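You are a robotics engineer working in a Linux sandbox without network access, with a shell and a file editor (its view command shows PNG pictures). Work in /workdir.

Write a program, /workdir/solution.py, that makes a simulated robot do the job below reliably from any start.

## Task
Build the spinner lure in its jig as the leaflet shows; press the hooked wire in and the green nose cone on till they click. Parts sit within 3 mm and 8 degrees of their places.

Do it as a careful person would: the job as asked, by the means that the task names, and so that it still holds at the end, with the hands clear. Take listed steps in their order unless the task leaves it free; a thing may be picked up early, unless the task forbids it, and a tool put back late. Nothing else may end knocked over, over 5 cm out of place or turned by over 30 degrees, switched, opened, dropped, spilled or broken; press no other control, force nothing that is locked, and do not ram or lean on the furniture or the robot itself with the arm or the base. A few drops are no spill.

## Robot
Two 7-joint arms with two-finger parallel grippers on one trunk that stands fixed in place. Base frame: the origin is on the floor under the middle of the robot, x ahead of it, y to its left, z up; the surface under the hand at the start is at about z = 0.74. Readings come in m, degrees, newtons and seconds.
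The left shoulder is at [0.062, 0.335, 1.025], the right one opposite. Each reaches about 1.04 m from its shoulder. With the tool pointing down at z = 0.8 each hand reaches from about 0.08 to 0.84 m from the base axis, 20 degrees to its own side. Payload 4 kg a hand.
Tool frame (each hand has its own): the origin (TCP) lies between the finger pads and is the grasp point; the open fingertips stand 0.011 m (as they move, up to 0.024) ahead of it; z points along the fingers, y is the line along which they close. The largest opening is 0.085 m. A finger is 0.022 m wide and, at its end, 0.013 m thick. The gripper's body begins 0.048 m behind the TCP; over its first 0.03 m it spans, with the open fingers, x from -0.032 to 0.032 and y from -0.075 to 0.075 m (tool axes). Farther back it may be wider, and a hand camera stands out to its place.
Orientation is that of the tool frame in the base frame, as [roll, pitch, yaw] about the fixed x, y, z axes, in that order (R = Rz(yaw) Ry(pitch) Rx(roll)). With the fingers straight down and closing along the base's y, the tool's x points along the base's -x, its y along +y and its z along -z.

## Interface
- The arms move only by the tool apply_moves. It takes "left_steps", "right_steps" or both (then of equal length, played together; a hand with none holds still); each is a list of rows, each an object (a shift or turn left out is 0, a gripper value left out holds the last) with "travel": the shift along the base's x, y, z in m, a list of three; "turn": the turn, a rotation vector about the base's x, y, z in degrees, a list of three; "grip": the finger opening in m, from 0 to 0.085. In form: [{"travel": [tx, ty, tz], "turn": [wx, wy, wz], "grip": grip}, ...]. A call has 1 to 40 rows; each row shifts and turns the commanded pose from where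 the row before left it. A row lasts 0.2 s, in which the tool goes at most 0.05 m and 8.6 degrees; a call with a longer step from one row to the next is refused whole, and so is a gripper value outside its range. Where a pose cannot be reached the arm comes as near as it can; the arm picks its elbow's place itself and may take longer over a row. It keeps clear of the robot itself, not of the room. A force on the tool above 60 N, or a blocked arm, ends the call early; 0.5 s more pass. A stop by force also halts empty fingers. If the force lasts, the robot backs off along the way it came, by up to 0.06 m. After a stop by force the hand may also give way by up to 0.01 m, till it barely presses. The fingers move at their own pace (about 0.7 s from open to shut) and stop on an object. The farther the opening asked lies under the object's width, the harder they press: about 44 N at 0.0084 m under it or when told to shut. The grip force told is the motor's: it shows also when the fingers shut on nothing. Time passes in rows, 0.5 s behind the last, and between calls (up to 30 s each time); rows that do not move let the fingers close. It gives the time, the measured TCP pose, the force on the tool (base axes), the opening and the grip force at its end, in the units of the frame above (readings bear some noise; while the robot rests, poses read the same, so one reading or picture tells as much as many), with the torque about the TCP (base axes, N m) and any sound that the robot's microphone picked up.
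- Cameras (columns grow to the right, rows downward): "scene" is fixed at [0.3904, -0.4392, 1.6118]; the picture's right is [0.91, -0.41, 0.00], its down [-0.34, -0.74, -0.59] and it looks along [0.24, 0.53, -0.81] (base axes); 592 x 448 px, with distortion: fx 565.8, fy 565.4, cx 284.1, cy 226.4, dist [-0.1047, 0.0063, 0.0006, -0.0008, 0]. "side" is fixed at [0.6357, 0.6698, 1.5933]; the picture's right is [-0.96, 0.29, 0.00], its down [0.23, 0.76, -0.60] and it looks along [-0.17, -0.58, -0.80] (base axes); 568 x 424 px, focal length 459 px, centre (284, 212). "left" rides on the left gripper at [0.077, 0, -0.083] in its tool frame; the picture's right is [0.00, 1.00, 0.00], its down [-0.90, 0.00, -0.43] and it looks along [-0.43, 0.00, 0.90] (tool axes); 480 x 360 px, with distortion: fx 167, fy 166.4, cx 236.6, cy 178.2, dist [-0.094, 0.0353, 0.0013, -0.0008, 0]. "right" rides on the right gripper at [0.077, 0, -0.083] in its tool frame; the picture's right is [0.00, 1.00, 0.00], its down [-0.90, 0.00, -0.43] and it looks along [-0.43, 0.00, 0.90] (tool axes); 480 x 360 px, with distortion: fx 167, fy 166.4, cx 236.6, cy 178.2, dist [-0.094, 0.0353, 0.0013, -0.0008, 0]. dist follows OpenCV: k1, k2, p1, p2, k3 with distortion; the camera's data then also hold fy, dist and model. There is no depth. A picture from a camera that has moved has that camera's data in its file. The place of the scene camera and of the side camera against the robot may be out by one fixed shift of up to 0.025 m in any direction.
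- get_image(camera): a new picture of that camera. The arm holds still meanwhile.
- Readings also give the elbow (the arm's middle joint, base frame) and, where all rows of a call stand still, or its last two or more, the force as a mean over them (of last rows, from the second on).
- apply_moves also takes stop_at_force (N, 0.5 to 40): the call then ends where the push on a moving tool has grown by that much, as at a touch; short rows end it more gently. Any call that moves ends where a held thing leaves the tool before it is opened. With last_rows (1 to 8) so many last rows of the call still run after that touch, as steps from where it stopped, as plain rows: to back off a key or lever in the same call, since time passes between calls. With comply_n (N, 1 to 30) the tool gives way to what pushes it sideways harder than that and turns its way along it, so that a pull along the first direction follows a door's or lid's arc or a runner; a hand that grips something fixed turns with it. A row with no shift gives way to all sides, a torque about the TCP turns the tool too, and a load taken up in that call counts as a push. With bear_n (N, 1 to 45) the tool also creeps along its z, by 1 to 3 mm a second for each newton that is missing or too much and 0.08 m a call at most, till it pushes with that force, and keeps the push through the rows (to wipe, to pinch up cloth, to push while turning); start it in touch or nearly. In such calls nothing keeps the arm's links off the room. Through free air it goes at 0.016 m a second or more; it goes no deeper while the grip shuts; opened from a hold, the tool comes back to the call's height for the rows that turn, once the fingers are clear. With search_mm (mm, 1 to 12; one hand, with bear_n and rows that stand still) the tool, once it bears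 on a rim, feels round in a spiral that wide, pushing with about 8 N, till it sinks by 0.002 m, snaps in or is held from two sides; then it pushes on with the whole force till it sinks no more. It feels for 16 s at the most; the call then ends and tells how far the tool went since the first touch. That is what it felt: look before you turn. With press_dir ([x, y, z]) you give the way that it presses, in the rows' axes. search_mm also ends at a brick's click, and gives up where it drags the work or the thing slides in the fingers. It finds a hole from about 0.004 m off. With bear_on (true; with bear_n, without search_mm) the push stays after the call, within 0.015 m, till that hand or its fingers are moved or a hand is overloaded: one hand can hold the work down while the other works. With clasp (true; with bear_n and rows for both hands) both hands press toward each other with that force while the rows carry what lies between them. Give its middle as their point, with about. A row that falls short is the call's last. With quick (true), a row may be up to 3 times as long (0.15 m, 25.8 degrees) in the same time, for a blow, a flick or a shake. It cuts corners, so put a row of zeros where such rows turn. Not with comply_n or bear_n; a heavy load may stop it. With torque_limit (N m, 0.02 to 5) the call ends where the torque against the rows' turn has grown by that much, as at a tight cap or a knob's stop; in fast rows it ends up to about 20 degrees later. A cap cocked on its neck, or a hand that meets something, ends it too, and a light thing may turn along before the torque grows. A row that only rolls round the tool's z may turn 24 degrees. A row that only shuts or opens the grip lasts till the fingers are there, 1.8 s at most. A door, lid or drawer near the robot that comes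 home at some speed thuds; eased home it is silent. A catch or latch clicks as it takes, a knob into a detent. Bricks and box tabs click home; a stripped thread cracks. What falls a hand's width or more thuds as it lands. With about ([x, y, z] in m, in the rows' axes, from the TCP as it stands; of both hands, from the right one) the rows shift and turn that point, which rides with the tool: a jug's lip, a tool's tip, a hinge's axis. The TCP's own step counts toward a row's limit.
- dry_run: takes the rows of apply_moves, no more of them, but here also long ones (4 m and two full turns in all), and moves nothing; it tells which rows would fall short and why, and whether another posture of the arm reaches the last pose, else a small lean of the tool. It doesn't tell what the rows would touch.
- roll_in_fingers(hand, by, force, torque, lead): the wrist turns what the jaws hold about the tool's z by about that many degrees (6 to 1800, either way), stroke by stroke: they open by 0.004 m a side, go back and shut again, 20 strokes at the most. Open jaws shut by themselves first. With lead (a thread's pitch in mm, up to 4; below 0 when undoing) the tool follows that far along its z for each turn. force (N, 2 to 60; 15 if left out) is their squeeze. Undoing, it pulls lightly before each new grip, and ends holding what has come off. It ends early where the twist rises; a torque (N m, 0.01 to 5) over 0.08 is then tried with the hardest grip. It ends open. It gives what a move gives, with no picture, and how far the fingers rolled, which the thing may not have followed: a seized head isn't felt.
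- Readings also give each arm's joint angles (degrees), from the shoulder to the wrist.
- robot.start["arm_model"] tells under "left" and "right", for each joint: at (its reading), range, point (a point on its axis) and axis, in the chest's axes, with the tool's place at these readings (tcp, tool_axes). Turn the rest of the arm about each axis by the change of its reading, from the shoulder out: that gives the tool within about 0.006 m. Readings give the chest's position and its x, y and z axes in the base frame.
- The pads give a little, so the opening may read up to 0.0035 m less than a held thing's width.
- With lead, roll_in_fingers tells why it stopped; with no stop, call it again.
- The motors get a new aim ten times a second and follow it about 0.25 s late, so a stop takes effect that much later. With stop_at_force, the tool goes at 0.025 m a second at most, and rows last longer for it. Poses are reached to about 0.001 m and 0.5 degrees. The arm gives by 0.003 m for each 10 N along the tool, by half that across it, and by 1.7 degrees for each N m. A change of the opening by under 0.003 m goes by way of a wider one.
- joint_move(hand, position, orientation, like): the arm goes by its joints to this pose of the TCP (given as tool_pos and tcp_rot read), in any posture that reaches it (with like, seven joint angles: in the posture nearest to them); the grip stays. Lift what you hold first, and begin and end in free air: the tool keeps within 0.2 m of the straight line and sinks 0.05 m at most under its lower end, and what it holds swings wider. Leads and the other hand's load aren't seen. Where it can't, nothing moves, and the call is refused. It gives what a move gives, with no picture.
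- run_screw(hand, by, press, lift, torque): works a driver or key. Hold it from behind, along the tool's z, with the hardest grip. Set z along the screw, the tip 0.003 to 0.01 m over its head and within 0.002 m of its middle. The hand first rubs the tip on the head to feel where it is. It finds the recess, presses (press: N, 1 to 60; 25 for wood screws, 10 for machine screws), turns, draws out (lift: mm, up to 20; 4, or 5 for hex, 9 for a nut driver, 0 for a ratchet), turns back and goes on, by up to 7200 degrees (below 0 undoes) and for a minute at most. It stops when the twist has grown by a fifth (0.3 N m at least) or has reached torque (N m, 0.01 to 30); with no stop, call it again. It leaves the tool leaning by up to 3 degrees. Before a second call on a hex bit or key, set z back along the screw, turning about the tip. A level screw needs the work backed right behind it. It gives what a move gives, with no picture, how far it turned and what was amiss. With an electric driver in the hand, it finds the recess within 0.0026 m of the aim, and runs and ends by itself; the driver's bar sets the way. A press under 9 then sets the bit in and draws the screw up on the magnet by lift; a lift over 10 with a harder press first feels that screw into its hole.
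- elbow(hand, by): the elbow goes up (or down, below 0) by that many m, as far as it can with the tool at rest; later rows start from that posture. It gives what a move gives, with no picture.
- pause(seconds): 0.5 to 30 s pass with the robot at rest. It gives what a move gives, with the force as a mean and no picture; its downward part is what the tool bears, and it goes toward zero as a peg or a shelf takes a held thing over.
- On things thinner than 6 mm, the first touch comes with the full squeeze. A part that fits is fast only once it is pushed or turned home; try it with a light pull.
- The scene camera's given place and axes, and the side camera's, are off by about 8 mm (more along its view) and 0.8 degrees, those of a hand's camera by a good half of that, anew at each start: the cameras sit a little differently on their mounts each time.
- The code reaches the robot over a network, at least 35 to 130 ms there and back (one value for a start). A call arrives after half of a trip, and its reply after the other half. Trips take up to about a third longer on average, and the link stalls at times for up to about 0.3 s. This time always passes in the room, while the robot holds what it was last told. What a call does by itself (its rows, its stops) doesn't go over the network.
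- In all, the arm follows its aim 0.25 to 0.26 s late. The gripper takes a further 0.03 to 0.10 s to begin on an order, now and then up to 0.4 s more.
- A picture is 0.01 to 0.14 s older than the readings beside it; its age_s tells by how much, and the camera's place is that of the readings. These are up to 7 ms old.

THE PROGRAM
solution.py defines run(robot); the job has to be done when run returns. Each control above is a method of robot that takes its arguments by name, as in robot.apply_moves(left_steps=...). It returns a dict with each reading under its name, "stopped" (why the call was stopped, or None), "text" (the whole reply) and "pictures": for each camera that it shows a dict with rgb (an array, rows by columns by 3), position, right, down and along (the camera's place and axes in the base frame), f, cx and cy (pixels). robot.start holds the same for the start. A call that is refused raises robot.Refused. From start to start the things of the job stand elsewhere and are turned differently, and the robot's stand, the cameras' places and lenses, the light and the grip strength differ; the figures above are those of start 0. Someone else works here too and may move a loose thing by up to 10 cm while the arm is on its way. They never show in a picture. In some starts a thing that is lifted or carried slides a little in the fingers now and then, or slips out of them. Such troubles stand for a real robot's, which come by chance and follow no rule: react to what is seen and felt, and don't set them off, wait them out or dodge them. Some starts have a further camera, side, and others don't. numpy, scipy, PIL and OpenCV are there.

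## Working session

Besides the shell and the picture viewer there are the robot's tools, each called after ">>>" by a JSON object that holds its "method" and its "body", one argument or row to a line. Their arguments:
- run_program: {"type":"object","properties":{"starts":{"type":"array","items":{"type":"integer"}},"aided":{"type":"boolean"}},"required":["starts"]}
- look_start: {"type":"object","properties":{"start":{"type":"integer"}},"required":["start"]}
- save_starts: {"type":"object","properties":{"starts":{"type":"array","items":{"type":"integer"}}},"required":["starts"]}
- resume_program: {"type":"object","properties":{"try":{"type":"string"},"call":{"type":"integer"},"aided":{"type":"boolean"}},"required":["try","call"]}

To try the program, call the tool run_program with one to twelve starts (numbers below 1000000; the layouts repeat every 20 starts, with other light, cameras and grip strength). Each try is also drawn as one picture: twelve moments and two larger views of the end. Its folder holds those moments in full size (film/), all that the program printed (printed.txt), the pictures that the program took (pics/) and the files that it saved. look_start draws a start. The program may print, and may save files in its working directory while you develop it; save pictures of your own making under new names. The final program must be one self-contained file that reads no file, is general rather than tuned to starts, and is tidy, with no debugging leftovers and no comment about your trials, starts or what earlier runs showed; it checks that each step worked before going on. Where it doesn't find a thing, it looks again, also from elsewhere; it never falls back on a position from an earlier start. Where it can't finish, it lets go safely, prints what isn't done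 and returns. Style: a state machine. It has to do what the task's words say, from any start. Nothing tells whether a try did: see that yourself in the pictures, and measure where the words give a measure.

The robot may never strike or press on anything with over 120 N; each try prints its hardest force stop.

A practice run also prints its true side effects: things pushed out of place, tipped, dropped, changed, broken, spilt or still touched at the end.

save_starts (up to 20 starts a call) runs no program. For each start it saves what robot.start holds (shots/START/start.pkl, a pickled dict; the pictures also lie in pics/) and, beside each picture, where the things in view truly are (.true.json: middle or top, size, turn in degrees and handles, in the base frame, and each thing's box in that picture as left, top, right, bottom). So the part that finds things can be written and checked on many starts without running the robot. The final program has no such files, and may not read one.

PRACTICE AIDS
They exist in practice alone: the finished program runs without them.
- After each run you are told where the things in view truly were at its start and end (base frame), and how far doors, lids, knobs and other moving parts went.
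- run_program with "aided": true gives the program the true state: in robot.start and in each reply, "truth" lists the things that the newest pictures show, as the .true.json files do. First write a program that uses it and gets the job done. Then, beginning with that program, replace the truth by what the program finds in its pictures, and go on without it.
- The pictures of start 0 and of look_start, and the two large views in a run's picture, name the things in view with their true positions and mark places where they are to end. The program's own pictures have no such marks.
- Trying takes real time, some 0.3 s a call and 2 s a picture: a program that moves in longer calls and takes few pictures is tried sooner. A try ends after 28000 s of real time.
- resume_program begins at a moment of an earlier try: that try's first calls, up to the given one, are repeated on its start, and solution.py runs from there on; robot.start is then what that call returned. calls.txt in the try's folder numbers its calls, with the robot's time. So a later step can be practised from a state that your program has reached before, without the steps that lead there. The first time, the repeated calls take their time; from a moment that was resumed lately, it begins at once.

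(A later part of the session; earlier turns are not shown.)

>>> {"method": "run_program", "body": {
  "starts": [177,129,134,158],
  "aided": true
}}

```text
start 177: the program ran to its end; ended at 335 s after 209 calls; force stops 0; side effects: none; picture: runs/034_start177/film.png
truly, at the start (base frame, m): lure skirt middle [0.661, 0.038, 0.762], turned -82.0 degrees; brass lure body middle [0.409, -0.104, 0.754], turned 129.0 degrees; red bead middle [0.481, -0.026, 0.756], turned -138.0 degrees; lure propeller middle [0.362, 0.057, 0.747], turned 163.0 degrees; yellow bead middle [0.595, 0.251, 0.746], turned -179.0 degrees; hooked wire middle [0.464, 0.042, 0.75], turned -59.0 degrees; nose cone middle [0.652, 0.092, 0.763], turned -112.0 degrees; lure jig middle [0.51, -0.315, 0.766], turned -90.0 degrees; lure parts board middle [0.552, 0.057, 0.761], turned -84.0 degrees
truly, at the end (base frame, m): lure skirt middle [0.661, 0.038, 0.762], turned -82.0 degrees; brass lure body middle [0.409, -0.104, 0.754], turned 129.0 degrees; red bead middle [0.481, -0.026, 0.756], turned -138.0 degrees; lure propeller middle [0.362, 0.057, 0.747], turned 163.0 degrees; yellow bead middle [0.595, 0.251, 0.746], turned -179.0 degrees; hooked wire middle [0.511, -0.312, 0.843], turned -88.0 degrees; nose cone middle [0.511, -0.301, 0.935], turned -84.0 degrees; yellow beaded hook middle [0.427, -0.608, 0.756], turned -82.0 degrees; blue beaded hook middle [0.513, -0.625, 0.756], turned -96.0 degrees; yellow rig braid middle [0.441, -0.713, 0.75]; blue rig braid middle [0.521, -0.728, 0.75]; rig parts board middle [0.52, -0.725, 0.747], turned -90.0 degrees; red beaded hook middle [0.609, -0.612, 0.756], turned -76.0 degrees; yellow lead weight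 middle [0.446, -0.797, 0.757], turned -104.0 degrees; red rig braid middle [0.608, -0.719, 0.75]; lure jig middle [0.511, -0.314, 0.766], turned -88.0 degrees
The hooked wire is in place.
The nose cone is in place.
The lure is built.

start 129: the program ran to its end; ended at 315 s after 193 calls; force stops 0; side effects: none; picture: runs/034_start129/film.png
truly, at the start (base frame, m): lure skirt middle [0.299, -0.059, 0.758], turned -157.0 degrees; brass lure body middle [0.294, 0.087, 0.754], turned -107.0 degrees; red bead middle [0.391, 0.061, 0.756], turned -82.0 degrees; lure propeller middle [0.41, 0.213, 0.749], turned -102.0 degrees; yellow bead middle [0.552, 0.088, 0.746], turned -175.0 degrees; hooked wire middle [0.334, 0.235, 0.745], turned 171.0 degrees; nose cone middle [0.469, 0.241, 0.754], turned 158.0 degrees; lure parts board middle [0.42, 0.045, 0.761], turned -90.0 degrees; lure jig middle [0.41, -0.315, 0.766], turned -90.0 degrees; lure leaflet middle [0.77, -0.14, 0.873], turned -90.0 degrees
truly, at the end (base frame, m): lure skirt middle [0.299, -0.059, 0.758], turned -157.0 degrees; brass lure body middle [0.294, 0.087, 0.754], turned -107.0 degrees; red bead middle [0.391, 0.061, 0.756], turned -81.0 degrees; lure propeller middle [0.41, 0.213, 0.749], turned -102.0 degrees; yellow bead middle [0.552, 0.088, 0.746], turned -175.0 degrees; hooked wire middle [0.411, -0.312, 0.843], turned -89.0 degrees; nose cone middle [0.411, -0.301, 0.935], turned -90.0 degrees; blue beaded hook middle [0.412, -0.626, 0.756], turned -96.0 degrees; yellow beaded hook middle [0.327, -0.608, 0.756], turned -82.0 degrees; red beaded hook middle [0.509, -0.612, 0.756], turned -76.0 degrees; yellow rig braid middle [0.34, -0.713, 0.75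]; blue rig braid middle [0.42, -0.728, 0.75]; rig parts board middle [0.42, -0.725, 0.747], turned -90.0 degrees; red rig braid middle [0.508, -0.719, 0.75]; yellow lead weight middle [0.346, -0.797, 0.757], turned -104.0 degrees; lure jig middle [0.411, -0.314, 0.766], turned -89.0 degrees
The hooked wire is in place.
The nose cone is in place.
The lure is built.

start 134: the program ran to its end; ended at 326 s after 195 calls; force stops 0; side effects: none; picture: runs/034_start134/film.png
truly, at the start (base frame, m): lure skirt middle [0.267, 0.228, 0.753], turned -77.0 degrees; brass lure body middle [0.373, 0.29, 0.754], turned -34.0 degrees; red bead middle [0.608, 0.212, 0.747], turned 85.0 degrees; lure propeller middle [0.383, -0.073, 0.749], turned 73.0 degrees; yellow bead middle [0.496, -0.083, 0.746], turned 18.0 degrees; hooked wire middle [0.282, 0.083, 0.747], turned 99.0 degrees; nose cone middle [0.497, 0.253, 0.763], turned -157.0 degrees; lure leaflet middle [0.684, -0.051, 0.873], turned -90.0 degrees; lure jig middle [0.41, -0.265, 0.766], turned -90.0 degrees; lure parts board middle [0.42, 0.095, 0.761], turned -90.0 degrees
truly, at the end (base frame, m): lure skirt middle [0.267, 0.228, 0.753], turned -77.0 degrees; brass lure body middle [0.373, 0.29, 0.754], turned -34.0 degrees; red bead middle [0.608, 0.212, 0.747], turned 85.0 degrees; lure propeller middle [0.383, -0.073, 0.749], turned 73.0 degrees; yellow bead middle [0.496, -0.083, 0.746], turned 18.0 degrees; hooked wire middle [0.41, -0.263, 0.843], turned -90.0 degrees; nose cone middle [0.41, -0.252, 0.935], turned -88.0 degrees; blue beaded hook middle [0.413, -0.576, 0.756], turned -96.0 degrees; yellow beaded hook middle [0.327, -0.558, 0.756], turned -82.0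 degrees; red beaded hook middle [0.509, -0.562, 0.756], turned -76.0 degrees; yellow rig braid middle [0.341, -0.663, 0.75]; blue rig braid middle [0.421, -0.678, 0.75]; rig parts board middle [0.42, -0.675, 0.747], turned -90.0 degrees; yellow lead weight middle [0.346, -0.747, 0.757], turned -104.0 degrees; lure jig middle [0.41, -0.265, 0.766], turned -90.0 degrees; lure parts board middle [0.42, 0.095, 0.761], turned -90.0 degrees
The hooked wire is in place.
The nose cone is in place.
The lure is built.

start 158: the program ran to its end; ended at 364 s after 218 calls; force stops 0; side effects: none; picture: runs/034_start158/film.png
truly, at the start (base frame, m): lure skirt middle [0.449, -0.081, 0.762], turned 48.0 degrees; brass lure body middle [0.553, -0.156, 0.754], turned 135.0 degrees; red bead middle [0.588, -0.104, 0.749], turned 80.0 degrees; lure propeller middle [0.562, 0.196, 0.756], turned 152.0 degrees; yellow bead middle [0.498, 0.006, 0.755], turned -82.0 degrees; hooked wire middle [0.647, 0.158, 0.743], turned 164.0 degrees; nose cone middle [0.499, 0.09, 0.763], turned 146.0 degrees; lure jig middle [0.51, -0.315, 0.766], turned -90.0 degrees; lure parts board middle [0.459, 0.038, 0.761], turned -90.0 degrees; lure leaflet middle [0.782, -0.276, 0.873], turned -107.0 degrees; yellow beaded hook middle [0.427, -0.608, 0.756], turned -82.0 degrees; blue beaded hook middle [0.513, -0.625, 0.756], turned -96.0 degrees
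truly, at the end (base frame, m): lure skirt middle [0.449, -0.081, 0.762], turned 48.0 degrees; brass lure body middle [0.553, -0.156, 0.754], turned 135.0 degrees; red bead middle [0.588, -0.104, 0.749], turned 80.0 degrees; lure propeller middle [0.562, 0.196, 0.756], turned 152.0 degrees; yellow bead middle [0.498, 0.006, 0.755], turned -82.0 degrees; hooked wire middle [0.513, -0.31, 0.843], turned -88.0 degrees; nose cone middle [0.513, -0.299, 0.935], turned 96.0 degrees; yellow beaded hook middle [0.427, -0.608, 0.756], turned -82.0 degrees; blue beaded hook middle [0.513, -0.625, 0.756], turned -96.0 degrees; yellow rig braid middle [0.441, -0.713, 0.75]; rig parts board middle [0.52, -0.725, 0.747], turned -90.0 degrees; red beaded hook middle [0.609, -0.612, 0.756], turned -76.0 degrees; yellow lead weight middle [0.446, -0.797, 0.757], turned -104.0 degrees; lure parts board middle [0.459, 0.038, 0.761], turned -90.0 degrees; red rig braid middle [0.608, -0.719, 0.75]; lure jig middle [0.513, -0.312, 0.766], turned -87.0 degrees
The hooked wire is in place.
The nose cone is in place.
The lure is built.
```

```bash
cd /workdir/runs; for s in 158 177; do echo == $s; awk '/INJECT/{f=1} f' 034_start$s/log.txt | cut -c1-150 | sed 's/ cpu[0-9]*//' | head -36; done; cd ../dev; cat c_view.py
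```

```text
== 158
  INJECT skew 22
check:nose cone c146 p32 t268
  seated [-0.4 -0.6 -0.2] tilt 0/0 yaw -6 skew 29.0 true 125.0 [-0.2 -0.6  2.3]
check_eye:nose cone c148 p34 t268
  seated [-0.3  0.2 -0.5] tilt 0/0 yaw 2 skew 37.0 true 125.0 [-0.9 -0.5  2. ]
  eye -> pick
pick:nose cone c152 p36 t272
  grasp l cost 0.0 open 31/15 head -58 tilt 38 [-4.7  0.  16.7]
  gap 14.7 [ 0.4 -0.2  0.6]
thread:nose cone c162 p37 t290
  shaft 3 [ 0.4 -0.6  0. ] dir 1.2 tilt 0.0 roll 0
  load(3) [0.6 0.4 0. ] tilt 0/0 yaw -2 moved [ 0.7 -0.3  0.5] [-1.  0.  1.] gap 14.7
    felt [ 510.5 -297.4  933. ] [ 2.1 -4.  -0.8] ('stopped in row 1 (left hand): it sank and bears again, or is held from two sides; the commanded pos
  shaft 3 [ 0.7 -0.4  0. ] dir 1.9 tilt 0.0 roll 0
  load(3) [ 0.6  0.5 -0.8] tilt 0/0 yaw -2 moved [-0.  -0.2 -0.1] [-0.  0.  0.] gap 14.7
    felt [ 510.2 -298.1  933.3] [ 2.5 -3.5 -0.5] ('stopped in row 1 (left hand): it sank and bears again, or is held from two sides; the commanded pos
press_cone:nose cone c195 p43 t342
  skew -0.0 true 94.0 -88.0
    l  snap short 10.2 F [ 4.7 -2.8  9.6] load [ 512.8 -298.   931.1] 
  pressed True [ 511.2 -297.6  932. ] 39.2
check:nose cone c212 p44 t356
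  seated [-0.2 -0.2 -0.2] tilt 0/0 yaw 3 skew 7.0 true 96.0 [-1.2  0.5  1.2]
  TRUE [0.513, -0.299, 0.935] 96.0 0 jig [0.513, -0.312] -87.0
next_thing:nose cone c214 p46 t356
finish: c215 p46 t359
END t364 calls 216 pics 46 {'get_image': (46, 51), 'joint_move': (70, 225), 'apply_moves': (100, 169)}
== 177
  INJECT skew -50
check:nose cone c144 p27 t245
  seated [-1.   0.3  0.7] tilt 0/0 yaw -1 skew -29.0 true -118.0 [-0.3 -1.1  3.2]
check_eye:nose cone c146 p29 t245
  seated [-0.6  0.5  0.5] tilt 0/0 yaw -3 skew -31.0 true -118.0 [-0.4 -0.7  3. ]
  eye -> pick
pick:nose cone c150 p31 t250
  grasp l cost 0.0 open 31/15 head -97 tilt 38 [-4.7  0.  16.7]
  gap 14.8 [-1.8 -0.1  0.1]
thread:nose cone c159 p32 t262
  shaft 3 [-0.1 -0.4  0. ] dir -0.8 tilt 0.0 roll 0
  load(3) [-0.2  0.2 -0.1] tilt 0/0 yaw -3 moved [-0.4 -0.1 -0. ] [-0.  0.  0.] gap 14.8
    felt [ 508.3 -299.   933.5] [ 3.6 -3.9  2.8] ('', None)
  shaft 3 [-1.4 -1.3  0. ] dir -0.4 tilt 0.0 roll 0
  load(3) [-0.9  0.6 -0.4] tilt 0/0 yaw -3 moved [-0.1  0.5  0.1] [ 0. -0. -0.] gap 14.8
    felt [ 510.4 -301.1  933.1] [-0.6 -0.4  0.7] ('stopped in row 1 (left hand): it sank and bears again, or is held from two sides; the commanded pos
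press_cone:nose cone c187 p38 t312
  skew 0.1 true -85.0 -88.0
    l  snap short 8.8 F [-2.6  4.6  9.1] load [ 510.5 -300.7  931.9] 
  pressed True [ 510.3 -300.8  931.9] 33.1
check:nose cone c202 p39 t325
  seated [-0.4  0.3  0.5] tilt 0/0 yaw 11 skew 15.0 true -84.0 [-1.6  1.4  1.9]
  TRUE [0.511, -0.301, 0.935] -84.0 0 jig [0.511, -0.314] -88.0
next_thing:nose cone c204 p41 t325
finish: c205 p41 t328
END t335 calls 206 pics 41 {'get_image': (41, 46), 'joint_move': (63, 201), 'apply_moves': (102, 171)}
# -------------------------------------------------------------------- cameras

class View:
    """A picture with its camera's model. A hand's camera sits where its arm's lens says."""

    def __init__(self, picture, arm=None):
        self.rgb = picture["rgb"].astype(np.float32)
        self.focal = np.array([picture["f"], picture.get("fy", picture["f"])])
        self.centre = np.array([picture["cx"], picture["cy"]]) - 0.5
        self.dist = np.array(picture.get("dist", np.zeros(5)), float)
        self.given = Pose(picture["position"], frame(picture["along"], picture["right"]))
        self.arm, self.free, self.maps = arm, (None, None), {}
        if arm is not None:
            self.tool, self.gap = arm.pose, arm.gap
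            self.other_arm = arm.other.shape()

    @property
    def camera(self):
        return self.given if self.arm is None else self.tool @ self.arm.lens

    def from_tool(self, tool):
        """What this camera would have in view with the tool elsewhere."""
        self.open_room()
        view = copy.copy(self)
        view.tool, view.other_arm = tool, self.arm.other.shape()
        return view

    def distorted(self, xy):
        k1, k2, p1, p2, k3 = self.dist
        x, y = xy[..., 0], xy[..., 1]
        r = x * x + y * y
        gain = 1 + r * (k1 + r * (k2 + r * k3))
        return np.stack([x * gain + 2 * p1 * x * y + p2 * (r + 2 * x * x),
                         y * gain + p1 * (r + 2 * y * y) + 2 * p2 * x * y], -1)

    def project(self, points, camera=None):
        local = (camera or self.camera).into(points)
        xy = local[..., :2] / np.maximum(local[..., 2:], 1e-4)
        return self.distorted(np.clip(xy, -2.2, 2.2)) * self.focal + self.centre

    def rays(self, pixels):
        target = (np.asarray(pixels, float) - self.centre) / self.focal
        xy = target.copy()
        for _ in range(12):
            xy += 0.8 * (target - self.distorted(xy))
        return unit(np.concatenate([xy, np.ones_like(xy[..., :1])], -1) @ self.camera.R.T)

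    def on_plane(self, pixels, z):
        rays, origin = self.rays(pixels), self.camera.p
        return origin + rays * (z - origin[2]) / np.minimum(rays[..., 2:], -1e-6)

    def hand_mask(self):
        """The pixels that the camera's own hand covers."""
        half, tip = self.gap / 2, tip_reach(self.gap)
        pieces = [[(0.038, y, z) for y in (-0.04, 0.04) for z in (-0.052, -0.085)]]
        for s in (-1, 1):
            pieces.append([(x, s * (half + y), tip - z) for x in (-0.011, 0.011) for y in (0, 0.008) for z in (0, 0.04)]
                          + [(x, s * (half + 0.015), tip - 0.03) for x in (-0.009, 0.009)])
            pieces.append([(x, s * (half + y), tip - z) for x in (-0.014, 0.019)
                           for y, z in ((0.002, 0.04), (0.014, 0.035), (0.03, 0.05))]
                          + [(0.02, s * y, -0.07) for y in (0.004, 0.05)] + [(0.0, s * 0.075, -0.06)])
        mask = np.zeros(self.rgb.shape[:2], np.uint8)
        for piece in pieces:
            corners = self.project(np.array(piece), self.arm.lens)
            cv2.fillConvexPoly(mask, cv2.convexHull(np.round(corners).astype(np.int32)), 1)
        return mask

    def open_room(self):
        """For each pixel, how far off the camera's own hand and the picture's border are."""
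        if self.free[0] is not self.arm.lens:
            hidden = self.hand_mask()
            hidden[0], hidden[-1], hidden[:, 0], hidden[:, -1] = 1, 1, 1, 1
            self.free = (self.arm.lens, cv2.distanceTransform(1 - hidden, cv2.DIST_L2, 3))
        return self.free[1]

    def sees(self, points, margin=3, solid=True):
        """Which points are in the picture, not behind its hand, nor (if solid) the other arm or a leaflet."""
        local = self.camera.into(points)
        ahead = (local[..., 2] > 0.02) & (norm(local[..., :2]) < 2.1 * local[..., 2])
        clear = ahead & (sample(self.open_room(), self.project(points)) > margin)
        if solid and clear.any():
            balls, fingers = self.other_arm
            spots, centres = local[clear], self.camera.into(balls[:, :3])
            nearest = unit(spots) @ centres.T
            along = np.clip(nearest, 0, norm(spots)[:, None])
            hidden = np.any(np.sum(centres ** 2, 1) - 2 * along * nearest + along ** 2 < balls[:, 3] ** 2, -1)
            for box in (*fingers, *self.arm.room.screens.values()):
                hidden |= behind_box(self.camera.p, points[clear], *box)
            clear[clear.copy()] = ~hidden
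        return clear

    def scale(self, points):
        """Pixels to the metre at these points."""
        return self.focal[0] / np.maximum(self.camera.into(points)[..., 2], 0.02)

    def map(self, maker):
        """A map that is worked out from this picture, once."""
        if maker not in self.maps:
            self.maps[maker] = maker(self.rgb).astype(np.float32)
        return self.maps[maker]


def sample(image, pixels):
    """The picture's values at any places, between its pixels too."""
    flat = np.asarray(pixels, np.float32).reshape(-1, 2)
    if len(flat) == 0:
        return np.zeros((*np.shape(pixels)[:-1], *image.shape[2:]), np.float32)
    padded = np.resize(flat, (-(-len(flat) // 512), 512, 2))
    values = cv2.remap(image, padded, None, cv2.INTER_LINEAR, borderMode=cv2.BORDER_REPLICATE)
    return values.reshape(-1, *image.shape[2:])[:len(flat)].reshape(*np.shape(pixels)[:-1], *image.shape[2:])


def outline_normals(view, points, tangents, outward):
    """An outline's pixels, and the outward normals there, in a picture."""
    pixels = view.project(points)
    normals = unit(view.project(points + 1e-4 * tangents) - pixels)[:, ::-1] * [1, -1]
    side = np.sum(normals * (view.project(points + 1e-4 * outward) - pixels), 1)
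    return pixels, normals * np.where(side < 0, -1, 1)[:, None]


def profiles(image, pixels, normals, reach):
    """The picture along each normal in half pixels, smoothed a little along the outline."""
    steps = np.arange(-reach, reach + 0.01, 0.5)
    lines = pixels[:, None] + steps[:, None] * normals[:, None]
    sideways = normals[:, None, ::-1] * [0.7, -0.7]
    return steps, np.mean([sample(image, lines + k * sideways) for k in (-1, 0, 1)], 0)


def peaks(steps, scores):
    """Where each row of scores is highest, between the steps too, and how high it is."""
    best = np.clip(scores.argmax(1), 1, scores.shape[1] - 2)
    a, b, c = (scores[np.arange(len(best)), best + k] for k in (-1, 0, 1))
    shift = np.clip(0.5 * (a - c) / np.minimum(a - 2 * b + c, -1e-9), -1, 1)
    return steps[best] + shift * (steps[1] - steps[0]), b


def falling_edges(image, pixels, normals, reach):
    """The places near an outline where a picture falls most steeply outward, and by how much."""
    steps, values = profiles(image, pixels, normals, reach + 1.5)
    fall = values[:, :-6] + values[:, 1:-5] + values[:, 2:-4] - values[:, 4:-2] - values[:, 5:-1] - values[:, 6:]
    offsets, strength = peaks(steps[3:-3], fall / 3)
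    return pixels + offsets[:, None] * normals, strength


def blur(image, sigma):
    return cv2.GaussianBlur(image, (0, 0), sigma)


def climb(score, pose, spread, rounds=12, count=250):
    """Search round a pose, along and about its own axes, for the one that scores best."""
    random = np.random.default_rng(1)
    mean, cover = np.zeros(6), np.diag(np.square(spread))
    best = (-np.inf, pose)
    for _ in range(rounds):
        steps = random.multivariate_normal(mean, cover, count)
        steps[0] = mean
        places, axes = pose.out(steps[:, :3]), pose.R @ Rotation.from_rotvec(steps[:, 3:]).as_matrix()
        scores = score(places, axes)
        top = np.argsort(-scores)[:count // 8]
        if scores[top[0]] > best[0]:
            best = (scores[top[0]], Pose(places[top[0]], axes[top[0]]))
        mean = steps[top].mean(0)
        cover = 0.3 * cover + 0.8 * np.cov(steps[top].T)
    return best


def placed(points, places, axes):
    """Model points at many poses."""
    return places[:, None] + points @ axes.transpose(0, 2, 1)


def fit(views, pose, match, reaches, slack, start=None):
    """Move a model till its points lie on the marks that match() finds for them in the pictures.

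    match(view, pose, reach) gives model points, their marks, the normals there and weights.
    slack is how far the model may well be off the pose, along and about its own axes.
    Gives the pose, and the weight of the marks that agree with it in each picture.
    """
    start = pose.inv() @ (start or pose)
    x = np.r_[start.p, Rotation.from_matrix(start.R).as_rotvec()]

    def moved(x):
        return pose @ Pose(x[:3], rotvec(x[3:]))

    def misfit(x):
        return [np.sum((view.project(moved(x).out(points)) - marks) * normals, 1)
                for view, (points, marks, normals, _) in zip(views, found)]

    for reach in reaches:
        found = [match(view, moved(x), reach) for view in views]
        weights = np.concatenate([f[3] for f in found])
        for width in np.array([1.0, 0.5, 0.3, 0.25]) * max(reach, 1.6):
            error = np.concatenate(misfit(x))
            J = np.column_stack([np.concatenate(misfit(x + 1e-5 * e)) - error for e in np.eye(6)]) / 1e-5
            trust = weights / (1 + (error / width) ** 2) ** 2
            prior = 1 / np.square(slack)
            x = x - np.linalg.solve(J.T @ (J * trust[:, None]) + np.diag(prior), J.T @ (trust * error) + prior * x)
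    return moved(x), np.array([np.sum(f[3] * (np.abs(error) < 0.9)) for f, error in zip(found, misfit(x))])
```

```bash
cd /workdir/dev; cat d_fixed.py e_wire.py
```

```text
# ------------------------------------- the board, the jig and the leaflets
# The board's and the jig's frames lie in their tops, with y along their length.
# A leaflet's frame lies in the middle of its foot, with x pointing to its back.

BOARD_SIZE = np.array([0.22, 0.32, 0.009])
HOLDER_SIZE, HOLDER_PLACE = np.array([0.025, 0.05, 0.034]), np.array([0.055, 0.105, 0.017])
PLATE_SIZE, JIG_HEIGHT = np.array([0.09, 0.12, 0.0144]), 0.052
LEAFLET_SIZE, LEAFLET_LEAN = np.array([0.17, 0.42, 0.30]), turn(EY, 28)


def warmth(rgb):
    return (rgb[..., 0] - rgb[..., 2]) / (rgb.sum(-1) + 20)


def lightness(rgb):
    return np.log((blur(rgb.min(-1), 0.7) + 5) / (np.median(rgb.min(-1)) + 5))


def level_grid(low, high, z, step):
    x, y = np.meshgrid(np.arange(low[0], high[0], step), np.arange(low[1], high[1], step), indexing="ij")
    return np.stack([x, y, np.full(x.shape, z)], -1)


def mosaic(views, maker, grid, least=0.3):
    """The mean of a map over the pictures that see each point of a grid; near pictures count more."""
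    total, count = 0, 0
    for view in views:
        seen = view.sees(grid, 5) * np.clip(view.scale(grid) / 800, 0, 1) ** 2
        total, count = total + seen * sample(view.map(maker), view.project(grid)), count + seen
    return (total / (count + least)).astype(np.float32)


def summits(image, apart, count):
    """Rows and columns of the highest local peaks."""
    places = np.argwhere((image == ndimage.maximum_filter(image, 2 * apart + 1)) & (image > 0))
    return places[np.argsort(-image[tuple(places.T)])[:count]]


def rectangle(size, count):
    """Points round a level rectangle, with their tangents and outward normals."""
    spread = np.linspace(-0.47, 0.47, count)[:, None]
    sides = [(EX, EY), (EY, EX), (-EX, EY), (-EY, EX)]
    points = np.vstack([(out / 2 + spread * along) * [*size[:2], 0] for out, along in sides])
    return points, np.repeat([s[1] for s in sides], count, 0), np.repeat([s[0] for s in sides], count, 0)


def find_edges(image, grid, sides, headings, count):
    """Poses, the best first, at which a mosaic falls outward over all the sides (points, normals) of a shape."""
    step = grid[1, 0, 0] - grid[0, 0, 0]
    half = int(max(norm(points).max() for points, _ in sides) / step) + 5

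    def fall(points, outward, R):
        kernel = np.zeros((2 * half + 1, 2 * half + 1), np.float32)
        for offset in (-3, -2, -1, 1, 2, 3):
            cells = np.round((points / step + offset * outward) @ R.T).astype(int) + half
            np.add.at(kernel, (cells[:, 0], cells[:, 1]), -np.sign(offset) / (3 * len(points)))
        return cv2.filter2D(image, -1, kernel)

    scores = np.array([np.min([fall(*side, turn(UP, heading)) for side in sides], 0) for heading in headings])
    return [(Pose(grid[row, column], turn(UP, headings[scores[:, row, column].argmax()])), scores[:, row, column].max())
            for row, column in summits(scores.max(0), half // 2, count)]


def find_rectangles(image, grid, size, count):
    points, _, outward = rectangle(size, 30)
    return find_edges(image, grid, list(zip(np.split(points, 4), np.split(outward, 4))), range(-90, 90, 5), count)


def tan(rgb):
    return rgb[..., 0] - rgb[..., 2]


def match_board(view, board, reach):
    """The far edges of the board's top."""
    points, tangents, outward = rectangle(BOARD_SIZE, 40)
    keep = view.sees(board.out(points), 3 + reach) & (np.sum((board.into(view.camera.p) - points) * outward, 1) < 0.01)
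    pixels, normals = outline_normals(view, board.out(points[keep]), tangents[keep] @ board.R.T, outward[keep] @ board.R.T)
    edges, strength = falling_edges(view.map(tan), pixels, normals, reach)
    return points[keep], edges, normals, 1.0 * (strength > 0.4 * np.median(np.r_[strength, 1]))


def find_board(views, jig, table_z):
    """The top of the parts board, which lies to the left of the jig, or None."""
    grid = level_grid((0.05, jig.p[1] - 0.05), (1.0, 0.9), table_z + BOARD_SIZE[2], 0.005)
    found = [(min(board_sides(views, pose, 0.015, 0.02, 0), default=0), pose)
             for pose, _ in find_rectangles(mosaic(views, warmth, grid, 0.01), grid, BOARD_SIZE, 3)]
    plain, board = max(found, key=lambda result: result[0], default=(0, None))
    return board if plain > 0.5 else None


def fit_board(views, board):
    return fit(views, board, match_board, (12, 8, 4, 2), [0.01, 0.01, 1e-5, 1e-5, 1e-5, 0.1])[0]


def board_sides(views, board, within=0.005, without=0.012, least_scale=500):
    """For each side of the board that the pictures see, along how much of it they show wood inside and none outside."""
    points, _, outward = rectangle(BOARD_SIZE, 40)
    inside, outside = board.out(points - within * outward), board.out(points + without * outward)
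    seen = np.array([view.sees(inside, 4) & view.sees(outside, 4) & (view.scale(inside) > least_scale) for view in views])
    falls = np.array([sample(view.map(warmth), view.project(inside)) - sample(view.map(warmth), view.project(outside))
                      for view in views])
    return [np.mean(side_falls[side] > 0.05) for side, side_falls in zip(np.split(seen, 4, 1), np.split(falls, 4, 1))
            if side.sum() > 15]


def calibrate(arm, views, board):
    """Fit the board's top and the lens's place on the hand to the board's edges in several views."""
    prior = np.r_[np.full(3, 0.006), np.full(3, 0.012), 0.1]

    def model(x):
        return board.nudged([*x[:2], 0, 0, 0, x[2]]), LENS.nudged(x[3:9])

    def misfit(x):
        top, lens = model(x)
        return np.concatenate([(np.sum((view.project(top.out(points), view.tool @ lens) - edges) * normals, 1) + x[9])[good > 0]
                               for view, (points, edges, normals, good) in zip(views, found)] + [0.3 * x[3:] / prior])

    x = np.zeros(10)
    for reach in (12, 8, 4, 2.5, 2):
        top, arm.lens = model(x)
        found = [match_board(view, top, reach) for view in views]
        x = least_squares(misfit, x, loss="cauchy", f_scale=max(0.3, reach / 8), x_scale=1e-3, max_nfev=25).x
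    top, arm.lens = model(x)
    return top, np.median(np.abs(misfit(x)))


def shade(rgb):
    return -rgb.mean(-1)


def match_plate(view, jig, reach):
    """The outline of the jig's dark plate: its top's far edges and its foot's near ones."""
    points, tangents, outward = rectangle(PLATE_SIZE, 20)
    eye = jig.into(view.camera.p)
    near = np.sum((eye - points) * outward, 1) > 0
    points = points + np.outer(np.where(near, 0.003, PLATE_SIZE[2]) - JIG_HEIGHT, UP)
    crossings = points + (eye - points) * (np.linspace(-0.035, 0, 8)[:, None, None] - points[:, 2:]) / (eye[2] - points[:, 2:])
    keep = view.sees(jig.out(points), 3 + reach) & ~np.all(np.abs(crossings[..., :2]) < [0.014, 0.029], -1).any(0)
    pixels, normals = outline_normals(view, jig.out(points[keep]), tangents[keep] @ jig.R.T, outward[keep] @ jig.R.T)
    edges, strength = falling_edges(view.map(shade), pixels, normals, reach)
    contrast = strength / (10 - sample(view.map(shade), edges))
    return points[keep], edges, normals, np.clip(contrast / 0.15 - 0.4, 0, 1) * np.where(near[keep], 0.4, 1)


def fit_jig(views, jig, slack=0.003):
    """The jig's pose near a guess, and how much of its outline the pictures show there."""
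    reaches = (8, 4, 2, 1.5) if slack > 0.004 else (4, 2, 1.5)
    jig, agreeing = fit(views, jig, match_plate, reaches, [slack, slack, 1e-4, 1e-5, 1e-5, 15 * slack])
    return jig, agreeing.sum() / 40


def light_top(views, jig):
    """How much lighter the pictures show the rim of the jig's slot than its plate."""
    rim, plate = rectangle([0.016, 0.042], 8)[0], rectangle([0.07, 0.1], 8)[0] + (PLATE_SIZE[2] - JIG_HEIGHT) * UP
    return np.mean([np.percentile(sample(view.map(lightness), view.project(jig.out(rim))), 75)
                    - np.median(sample(view.map(lightness), view.project(jig.out(plate))))
                    for view in views if view.sees(jig.p[None])[0]] or [0])


def find_jig(views, table_z):
    """The jig's pose, or None."""
    grid = level_grid((0.1, -0.7), (0.9, 0.7), table_z + 0.008, 0.004)
    found = find_rectangles(-mosaic(views, lightness, grid, 0.01), grid, PLATE_SIZE, 12)
    fits = [fit_jig(views, pose.moved((JIG_HEIGHT - 0.008) * UP), 0.008) for pose, score in found if score > 0.08]
    return max((found for found in fits if found[1] > 0.8 and light_top(views, found[0]) > 0.5),
               key=lambda found: found[1], default=[None])[0]


def leaflet_outline(count):
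    """Points along a leaflet's foot and up its flanks, with their tangents and outward normals."""
    _, width, height = LEAFLET_SIZE
    face, counts = LEAFLET_LEAN[:, 2], [4 * count, count, count]
    foot = np.outer(np.linspace(-0.48, 0.48, 4 * count), width * EY)
    flank = np.outer(np.linspace(0.03, 0.6, count), height * face)
    return (np.vstack([foot, flank + width / 2 * EY, flank - width / 2 * EY]),
            np.repeat([EY, face, face], counts, 0), np.repeat([-face, EY, -EY], counts, 0))


def match_leaflet(view, leaflet, reach):
    points, tangents, outward = leaflet_outline(10)
    keep = view.sees(leaflet.out(points), 3 + reach, solid=False)
    pixels, normals = outline_normals(view, leaflet.out(points[keep]), tangents[keep] @ leaflet.R.T, outward[keep] @ leaflet.R.T)
    edges, strength = falling_edges(view.map(lightness), pixels, normals, reach)
    return points[keep], edges, normals, np.clip(strength / 0.15 - 0.5, 0, 1)


def fit_leaflet(views, leaflet):
    return fit(views, leaflet, match_leaflet, (14, 8, 4, 2), [0.01, 0.01, 1e-5, 1e-5, 1e-5, 0.03])[0]


def shows_paper(views, leaflet):
    """Whether a good part of a leaflet's face is light in all pictures that have it in view from the front."""
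    _, width, height = LEAFLET_SIZE
    grid = level_grid((0.05, -0.45), (0.9, 0.46), 0, 0.05).reshape(-1, 3)
    face = leaflet.out(grid[:, :2] @ [height * LEAFLET_LEAN[:, 2], width * EY])
    for view in views:
        seen = face[view.sees(face, 4, solid=False)]
        if len(seen) > 40 and leaflet.into(view.camera.p) @ LEAFLET_LEAN[:, 0] < -0.05:
            if np.mean(sample(view.map(lightness), view.project(seen)) > 0.3) < 0.15:
                return False
    return True


def find_leaflets(views, table_z):
    """The poses of the leaflets that stand on the table, facing the robot."""
    points, _, outward = leaflet_outline(6)
    inside, outside = points - 0.008 * outward, points + 0.01 * unit(outward * [1, 1, 0])
    grid = level_grid((0.3, -1.1), (1.15, 0.8), table_z, 0.006)
    leaflets = []
    for seed, _ in find_edges(mosaic(views, lightness, grid, 0.01), grid, [(points[:24], -EX)], range(-44, 45, 4), 8):
        seen = np.array([view.sees(seed.out(points), 6) for view in views])
        seen = seen / np.maximum(seen.sum(0), 1)

        def score(places, axes):
            falls = sum(weight * np.clip(sample(view.map(lightness), view.project(placed(inside, places, axes)))
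                                         - sample(view.map(lightness), view.project(placed(outside, places, axes))),
                                         -0.6, 0.6) for view, weight in zip(views, seen))
            return np.sqrt(np.clip(falls[:, :24].mean(1), 0, 1) * np.clip(falls[:, 24:].mean(1) + 0.02, 0, 1))

        best, pose = climb(score, seed, [0.008, 0.05, 0, 0, 0, 0.04], 8, 160)
        leaflets.append((best, pose))
    kept = []
    for best, pose in sorted(leaflets, key=lambda result: -result[0]):
        if best > 0.2 and all(norm(pose.p - other.p) > 0.3 for other in kept) and shows_paper(views, pose):
            kept.append(pose)
    return kept


def find_holder(views, board):
    """The wooden block on the board: it stands in one of two corners, and has a dark slot."""
    slot = np.outer(np.linspace(-0.012, 0.012, 7), EY) + HOLDER_SIZE[2] / 2 * UP
    places = [board @ Pose(HOLDER_PLACE * [side, side, 1]) for side in (1, -1)]
    return min(places, key=lambda place: mosaic(views, lightness, place.out(slot)).mean())


class Ground:
    """The stretch of table round the parts board and the jig, where loose parts may lie."""

    def __init__(self, board, jig, table_z, doubts):
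        self.board, self.jig, self.table_z, self.doubts = board, jig, table_z, doubts
        self.low = np.minimum(board.p[:2] - [0.3, 0.33], jig.p[:2] - [0.2, 0.255])
        self.high = np.maximum(board.p[:2] + [0.33, 0.3], jig.p[:2] + 0.2)

    def round(self, point, reach):
        ground = copy.copy(self)
        ground.low, ground.high = point[:2] - reach, point[:2] + reach
        return ground

    def grid(self, height, step=0.002):
        return level_grid(self.low, self.high, self.table_z + height, step)

    def likelihood(self, points):
        """Nil in the jig's block, and less for each close look that has shown nothing at a place."""
        doubts = sum(norm((points - doubt)[..., :2]) < 0.02 for doubt in self.doubts)
        return np.any(np.abs(self.jig.into(points)[..., :2]) > [0.015, 0.033], -1) * 0.65 ** doubts

    def ranked(self, found):
        """Poses with their scores, the likeliest first."""
        return sorted(found, key=lambda result: -result[1] * self.likelihood(result[0].p))

    def sunk(self, points, radii):
        """How deep balls reach into the table, the board or the jig's plate."""
        rises = [size[2] * np.all(np.abs(top.into(points)[..., :2]) < size[:2] / 2 - 0.002, -1)
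                 for top, size in ((self.board, BOARD_SIZE), (self.jig, PLATE_SIZE))]
        return np.maximum(self.table_z + np.maximum(*rises) + radii - points[..., 2], 0).max(-1)

    def under(self, z):
        """The height of the table or of the board, whichever is nearer."""
        return self.table_z + BOARD_SIZE[2] * (z > self.table_z + BOARD_SIZE[2] / 2)
# ------------------------------------------------------------ the hooked wire
# Its frame has the origin in the collar, z toward the tip and x toward the hook's point.

WIRE_RADIUS, COLLAR_RADIUS, COLLAR_HALF = 0.0015, 0.006, 0.007
WIRE_TIP, WIRE_FOOT, BEND = 0.1145, -0.0605, 0.013


def wire_sketch():
    """Points along the wire's middle with their tangents, the shaft's first."""
    knee = WIRE_FOOT + WIRE_RADIUS + BEND
    shaft = np.r_[np.arange(knee + 0.004, -0.01, 0.004), np.arange(0.012, WIRE_TIP - 0.001, 0.004)]
    leg = np.arange(knee + 0.004, -0.013, 0.004)
    bend = np.radians(np.arange(0, 181, 15))
    points = np.vstack([np.outer(shaft, UP), np.outer(leg, UP) + 2 * BEND * EX,
                        np.column_stack([BEND - BEND * np.cos(bend), 0 * bend, knee - BEND * np.sin(bend)])])
    tangents = np.vstack([np.tile(UP, (len(shaft) + len(leg), 1)),
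                          np.column_stack([np.sin(bend), 0 * bend, -np.cos(bend)])])
    return points, tangents, len(shaft)


WIRE_POINTS, WIRE_TANGENTS, SHAFT_POINTS = wire_sketch()
WIRE_BALLS = np.vstack([np.column_stack([WIRE_POINTS, np.full(len(WIRE_POINTS), 0.002)]),
                        [[0, 0, z, COLLAR_RADIUS + 0.001] for z in (-0.004, 0.004)],
                        [[0, 0, WIRE_TIP - 0.001, 0.002], [2 * BEND, 0, -0.012, 0.002]]])


def shifted(image, dx, dy):
    return cv2.warpAffine(image, np.array([[1, 0, dx], [0, 1, dy]], float), image.shape[1::-1],
                          borderMode=cv2.BORDER_REPLICATE)


def stands_out(core, one_side, other_side):
    """How much a thing differs, in the same way, from what lies on both sides of it."""
    return np.sqrt(np.clip(np.sum((core - one_side) * (core - other_side), -1), 0, None)) / (core.mean(-1) + 25)


def line_field(rgb):
    """For each pixel, how plainly a thin line runs there, as a vector at twice the angle of its normal."""
    smooth, field = blur(rgb, 0.6), 0
    for direction in range(0, 180, 30):
        dx, dy, _ = level(direction)
        lines = np.maximum(*(stands_out(smooth, shifted(smooth, width * dx, width * dy),
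                                        shifted(smooth, -width * dx, -width * dy)) for width in (2.0, 3.4)))
        field = field + lines[..., None] * level(2 * direction)[:2].astype(np.float32)
    field = blur(field, 0.6)
    field *= (norm(field) / (norm(field) ** 2 + 0.1 ** 2))[..., None]
    return 0.5 * field + 0.8 * blur(field, 1.8)


def doubled(tangents):
    x, y = tangents[..., 0], tangents[..., 1]
    return np.stack([y * y - x * x, -2 * x * y], -1) / np.maximum(x * x + y * y, 1e-18)[..., None]


def along_field(view, maker, points, tangents, places, axes):
    """How well a map of directions agrees with each point of a model's lines, at many poses."""
    pixels = view.project(placed(points, places, axes))
    steps = view.project(placed(points + 1e-4 * tangents, places, axes)) - pixels
    return np.sum(sample(view.map(maker), pixels) * doubled(steps), -1)


def overall(sections):
    """A mean of some sections' scores that is high only where all of them are."""
    return np.exp(np.log(np.maximum(sections, -0.1) + 0.15).mean(1)) - 0.15


def distinctness(score, pose, slide):
    """How much better a thing fits at a pose than slid to either side. A mere straight edge fits all along."""
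    scores = score(pose.out(np.outer([0, -1, -0.5, 0.5, 1], slide)), np.tile(pose.R, (5, 1, 1)))
    return scores[0] - scores[1:].mean()


def darkness(rgb):
    """Where the picture is a dark grey, against what lies round about."""
    bright = blur(rgb.max(-1), 0.8)
    ground = blur(cv2.morphologyEx(bright, cv2.MORPH_CLOSE, np.ones((21, 21))), 2)
    return np.clip((0.85 - (bright + 5) / (ground + 5)) / 0.35, 0, 1)


def wire_score(views, pose, hook=True):
    """A measure, for poses near the given one, of how well the pictures show the wire there, or its shaft alone."""
    count = len(WIRE_POINTS) if hook else SHAFT_POINTS
    points, tangents = WIRE_POINTS[:count:2], WIRE_TANGENTS[:count:2]
    collar = np.outer([-0.004, 0, 0.004], UP)
    kinds = np.r_[np.digitize(points[:, 2], [0, 0.06]) + 3 * (points[:, 0] > 0.001) + (points[:, 0] > 0.025), 5, 5, 5]
    sections = kinds[:, None] == np.unique(kinds)
    seen = [view.sees(pose.out(np.vstack([points, collar]))) * min(view.scale(pose.p) / 800, 1.5) for view in views]
    weights = np.sum(seen, 0) @ sections + 2

    def score(places, axes):
        total = np.zeros((len(places), len(weights)))
        for view, weight in zip(views, seen):
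            if weight.any():
                total += np.hstack([along_field(view, line_field, points, tangents, places, axes),
                                    sample(view.map(darkness), view.project(placed(collar, places, axes)))]) * weight @ sections
        return overall((total + 0.3) / weights)

    return score


def match_wire(view, pose, reach):
    sideways = unit(np.cross(UP, pose.into(view.camera.p)))
    points = np.vstack([WIRE_POINTS, np.zeros((2, 3))])
    tangents = np.vstack([WIRE_TANGENTS, UP, sideways])
    radii = np.r_[np.full(len(WIRE_POINTS), WIRE_RADIUS), COLLAR_RADIUS, COLLAR_HALF]
    weights = np.r_[np.ones(len(WIRE_POINTS)), 3, 6]
    keep = view.sees(pose.out(points), 4)
    spots, tangents = pose.out(points[keep]), tangents[keep] @ pose.R.T
    pixels, normals = outline_normals(view, spots, tangents, tangents)
    half = (radii[keep] * view.scale(spots))[:, None, None]
    steps = np.arange(-reach - 0.5, reach + 0.51, 0.5)
    way = normals[:, None]

    def band(offset):
        middle = pixels[:, None] + (steps[:, None] + offset) * way
        return np.mean([sample(view.rgb, middle + k * way[..., ::-1] * [0.8, -0.8]) for k in (-1, 1)], 0)

    inner = np.maximum(0.4 * half, half - 1.1)
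    core, sides = (band(-inner) + band(inner)) / 2, (band(-half - 1.1), band(half + 1.1))
    darker = 2 * core.max(-1) < (sides[0] + sides[1]).max(-1)
    offsets, strength = peaks(steps, stands_out(core, *sides) * np.where(darker | (radii[keep] == WIRE_RADIUS)[:, None], 1, 0.4))
    return points[keep], pixels + offsets[:, None] * normals, normals, weights[keep] * np.clip(strength / 0.1 - 0.7, 0, 1)


def fit_wire(views, pose, shift, turns, hook=True, pivot=0.0, ground=None):
    """The wire's pose near a guess, and how well the pictures bear it out.

    It turns about a pivot on its shaft. Where it lies on the ground, its middle stays above that.
    """
    spread = np.r_[shift * np.ones(3), np.radians(turns)]
    score, guess, collar = wire_score(views, pose, hook), pose @ Pose(pivot * UP), Pose(-pivot * UP)

    def sunk(places, axes):
        balls = WIRE_BALLS[np.abs(WIRE_BALLS[:, 2]) < 0.04]
        return ground.sunk(placed(balls[:, :3], places, axes), balls[:, 3] - 0.001) if ground else 0

    def held_back(places, axes):
        steps = np.hstack([guess.into(places), Rotation.from_matrix(guess.R.T @ axes).as_rotvec()])
        places = places + axes @ collar.p
        return score(places, axes) - 0.008 * np.sum((steps / spread) ** 2, 1) - 60 * sunk(places, axes)

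    def match(view, pose, reach):
        points, marks, normals, weights = match_wire(view, pose @ collar, reach)
        return collar.out(points), marks, normals, weights * (hook | (points[:, 0] < 0.001))

    rough = climb(held_back, guess, spread)[1]
    found = fit(views, guess, match, (2.5, 1.5, 1.5), spread, rough)[0] @ collar
    if sunk(found.p[None], found.R[None]) > 0.001:
        found = fit(views, rough, match, (1.5, 1.5), spread * [1, 0.03, 1, 0.05, 1, 0.05])[0] @ collar
    score = wire_score(views, found, hook)
    return found, distinctness(score, found, 0.04 * UP if hook else 0.02 * unit(EX + EY))


def lying_wire(views, collars, slopes):
    """The best pose for a lying wire with its collar at one of some places, and its score."""
    best = (-np.inf, None)
    for heading in range(0, 360, 15):
        for side in (90, -90):
            ways = np.array([frame(level(heading + off) + slope * UP, level(heading + off + side))
                             for off in (0, -3, 3, -6, 6) for slope in slopes])
            places, axes = np.repeat(collars, len(ways), 0), np.tile(ways, (len(collars), 1, 1))
            scores = wire_score(views, Pose(collars.mean(0), ways[0]))(places, axes)
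            if scores.max() > best[0]:
                best = (scores.max(), Pose(places[scores.argmax()], axes[scores.argmax()]))
    return best[1], distinctness(wire_score(views, best[1]), best[1], 0.04 * UP)


def find_wire(views, ground):
    """The places, with scores, where a dark collar with a thin shaft and a hook shows. The likeliest comes first.

    On the jig's dark plate the collar does not stand out, so it is tried everywhere there.
    """
    grid = ground.grid(0.010)
    dark = mosaic(views, darkness, grid)
    collars = [grid[row, column] for row, column in summits(blur(dark, 2) - blur(dark, 5), 9, 8)]
    found = [lying_wire([view for view in views if view.sees(collar[None])[0]],
                        collar + np.outer([-0.004, 0.005], UP), (0, -0.12, 0.12)) for collar in collars]
    plate = ground.jig.out(level_grid(-PLATE_SIZE / 2, PLATE_SIZE / 2 + 0.005, PLATE_SIZE[2] + COLLAR_RADIUS - JIG_HEIGHT, 0.005))
    over = sorted((view for view in views if view.sees(plate).all()), key=lambda view: norm(view.camera.p - ground.jig.p))
    found = ground.ranked(found)[:3] + [lying_wire([view], plate.reshape(-1, 3), [0]) for view in over[:2]]
    return ground.ranked([fit_wire(views, pose, 0.004, (3, 3, 12), ground=ground) for pose, _ in found])


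def shaft_offset(view, wire, lowest):
    """Where a picture shows the standing wire's bare shaft: a level direction, the offset along it, and a weight."""
    points = wire.out(np.outer(np.arange(max(lowest, WIRE_TIP - 0.04), WIRE_TIP - 0.0015, 0.001), UP))
    sideways = unit(np.cross(wire.z, view.camera.p - wire.p))
    points = points[view.sees(points, 4)]
    if len(points) < 3 or angle(view.camera.p - points[0], wire.z) < 20:
        return sideways, 0.0, 0.0
    steps = np.arange(-6, 6.01, 0.25) * MM
    beside = WIRE_RADIUS + 1.3 / view.scale(points[0])

    def band(offset):
        return sample(view.rgb, view.project(points[:, None] + (steps[:, None] + offset) * sideways))

    sides = band(-beside), band(beside)
    plain = np.minimum(np.mean([stands_out(band(k * MM), *sides) for k in (-0.8, 0, 0.8)], 0), 0.3).mean(0)
    offsets, strength = peaks(steps, (ndimage.gaussian_filter1d(plain, 1.5) * np.exp(-(steps / 0.0033) ** 2))[None])
    return sideways, offsets[0], float(np.clip(strength[0] / 0.04 - 0.5, 0, 1))


def fit_shaft(views, wire, lowest):
    """The standing wire, shifted to where the pictures show its shaft above a height in its frame."""
    ways, offsets, weights = (np.array(a) for a in zip(*(shaft_offset(view, wire, lowest) for view in views)))
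    weighted = ways.T * weights
    return wire.moved(np.linalg.solve(weighted @ ways + 0.05 * np.eye(3), weighted @ offsets)), weights.sum()
```

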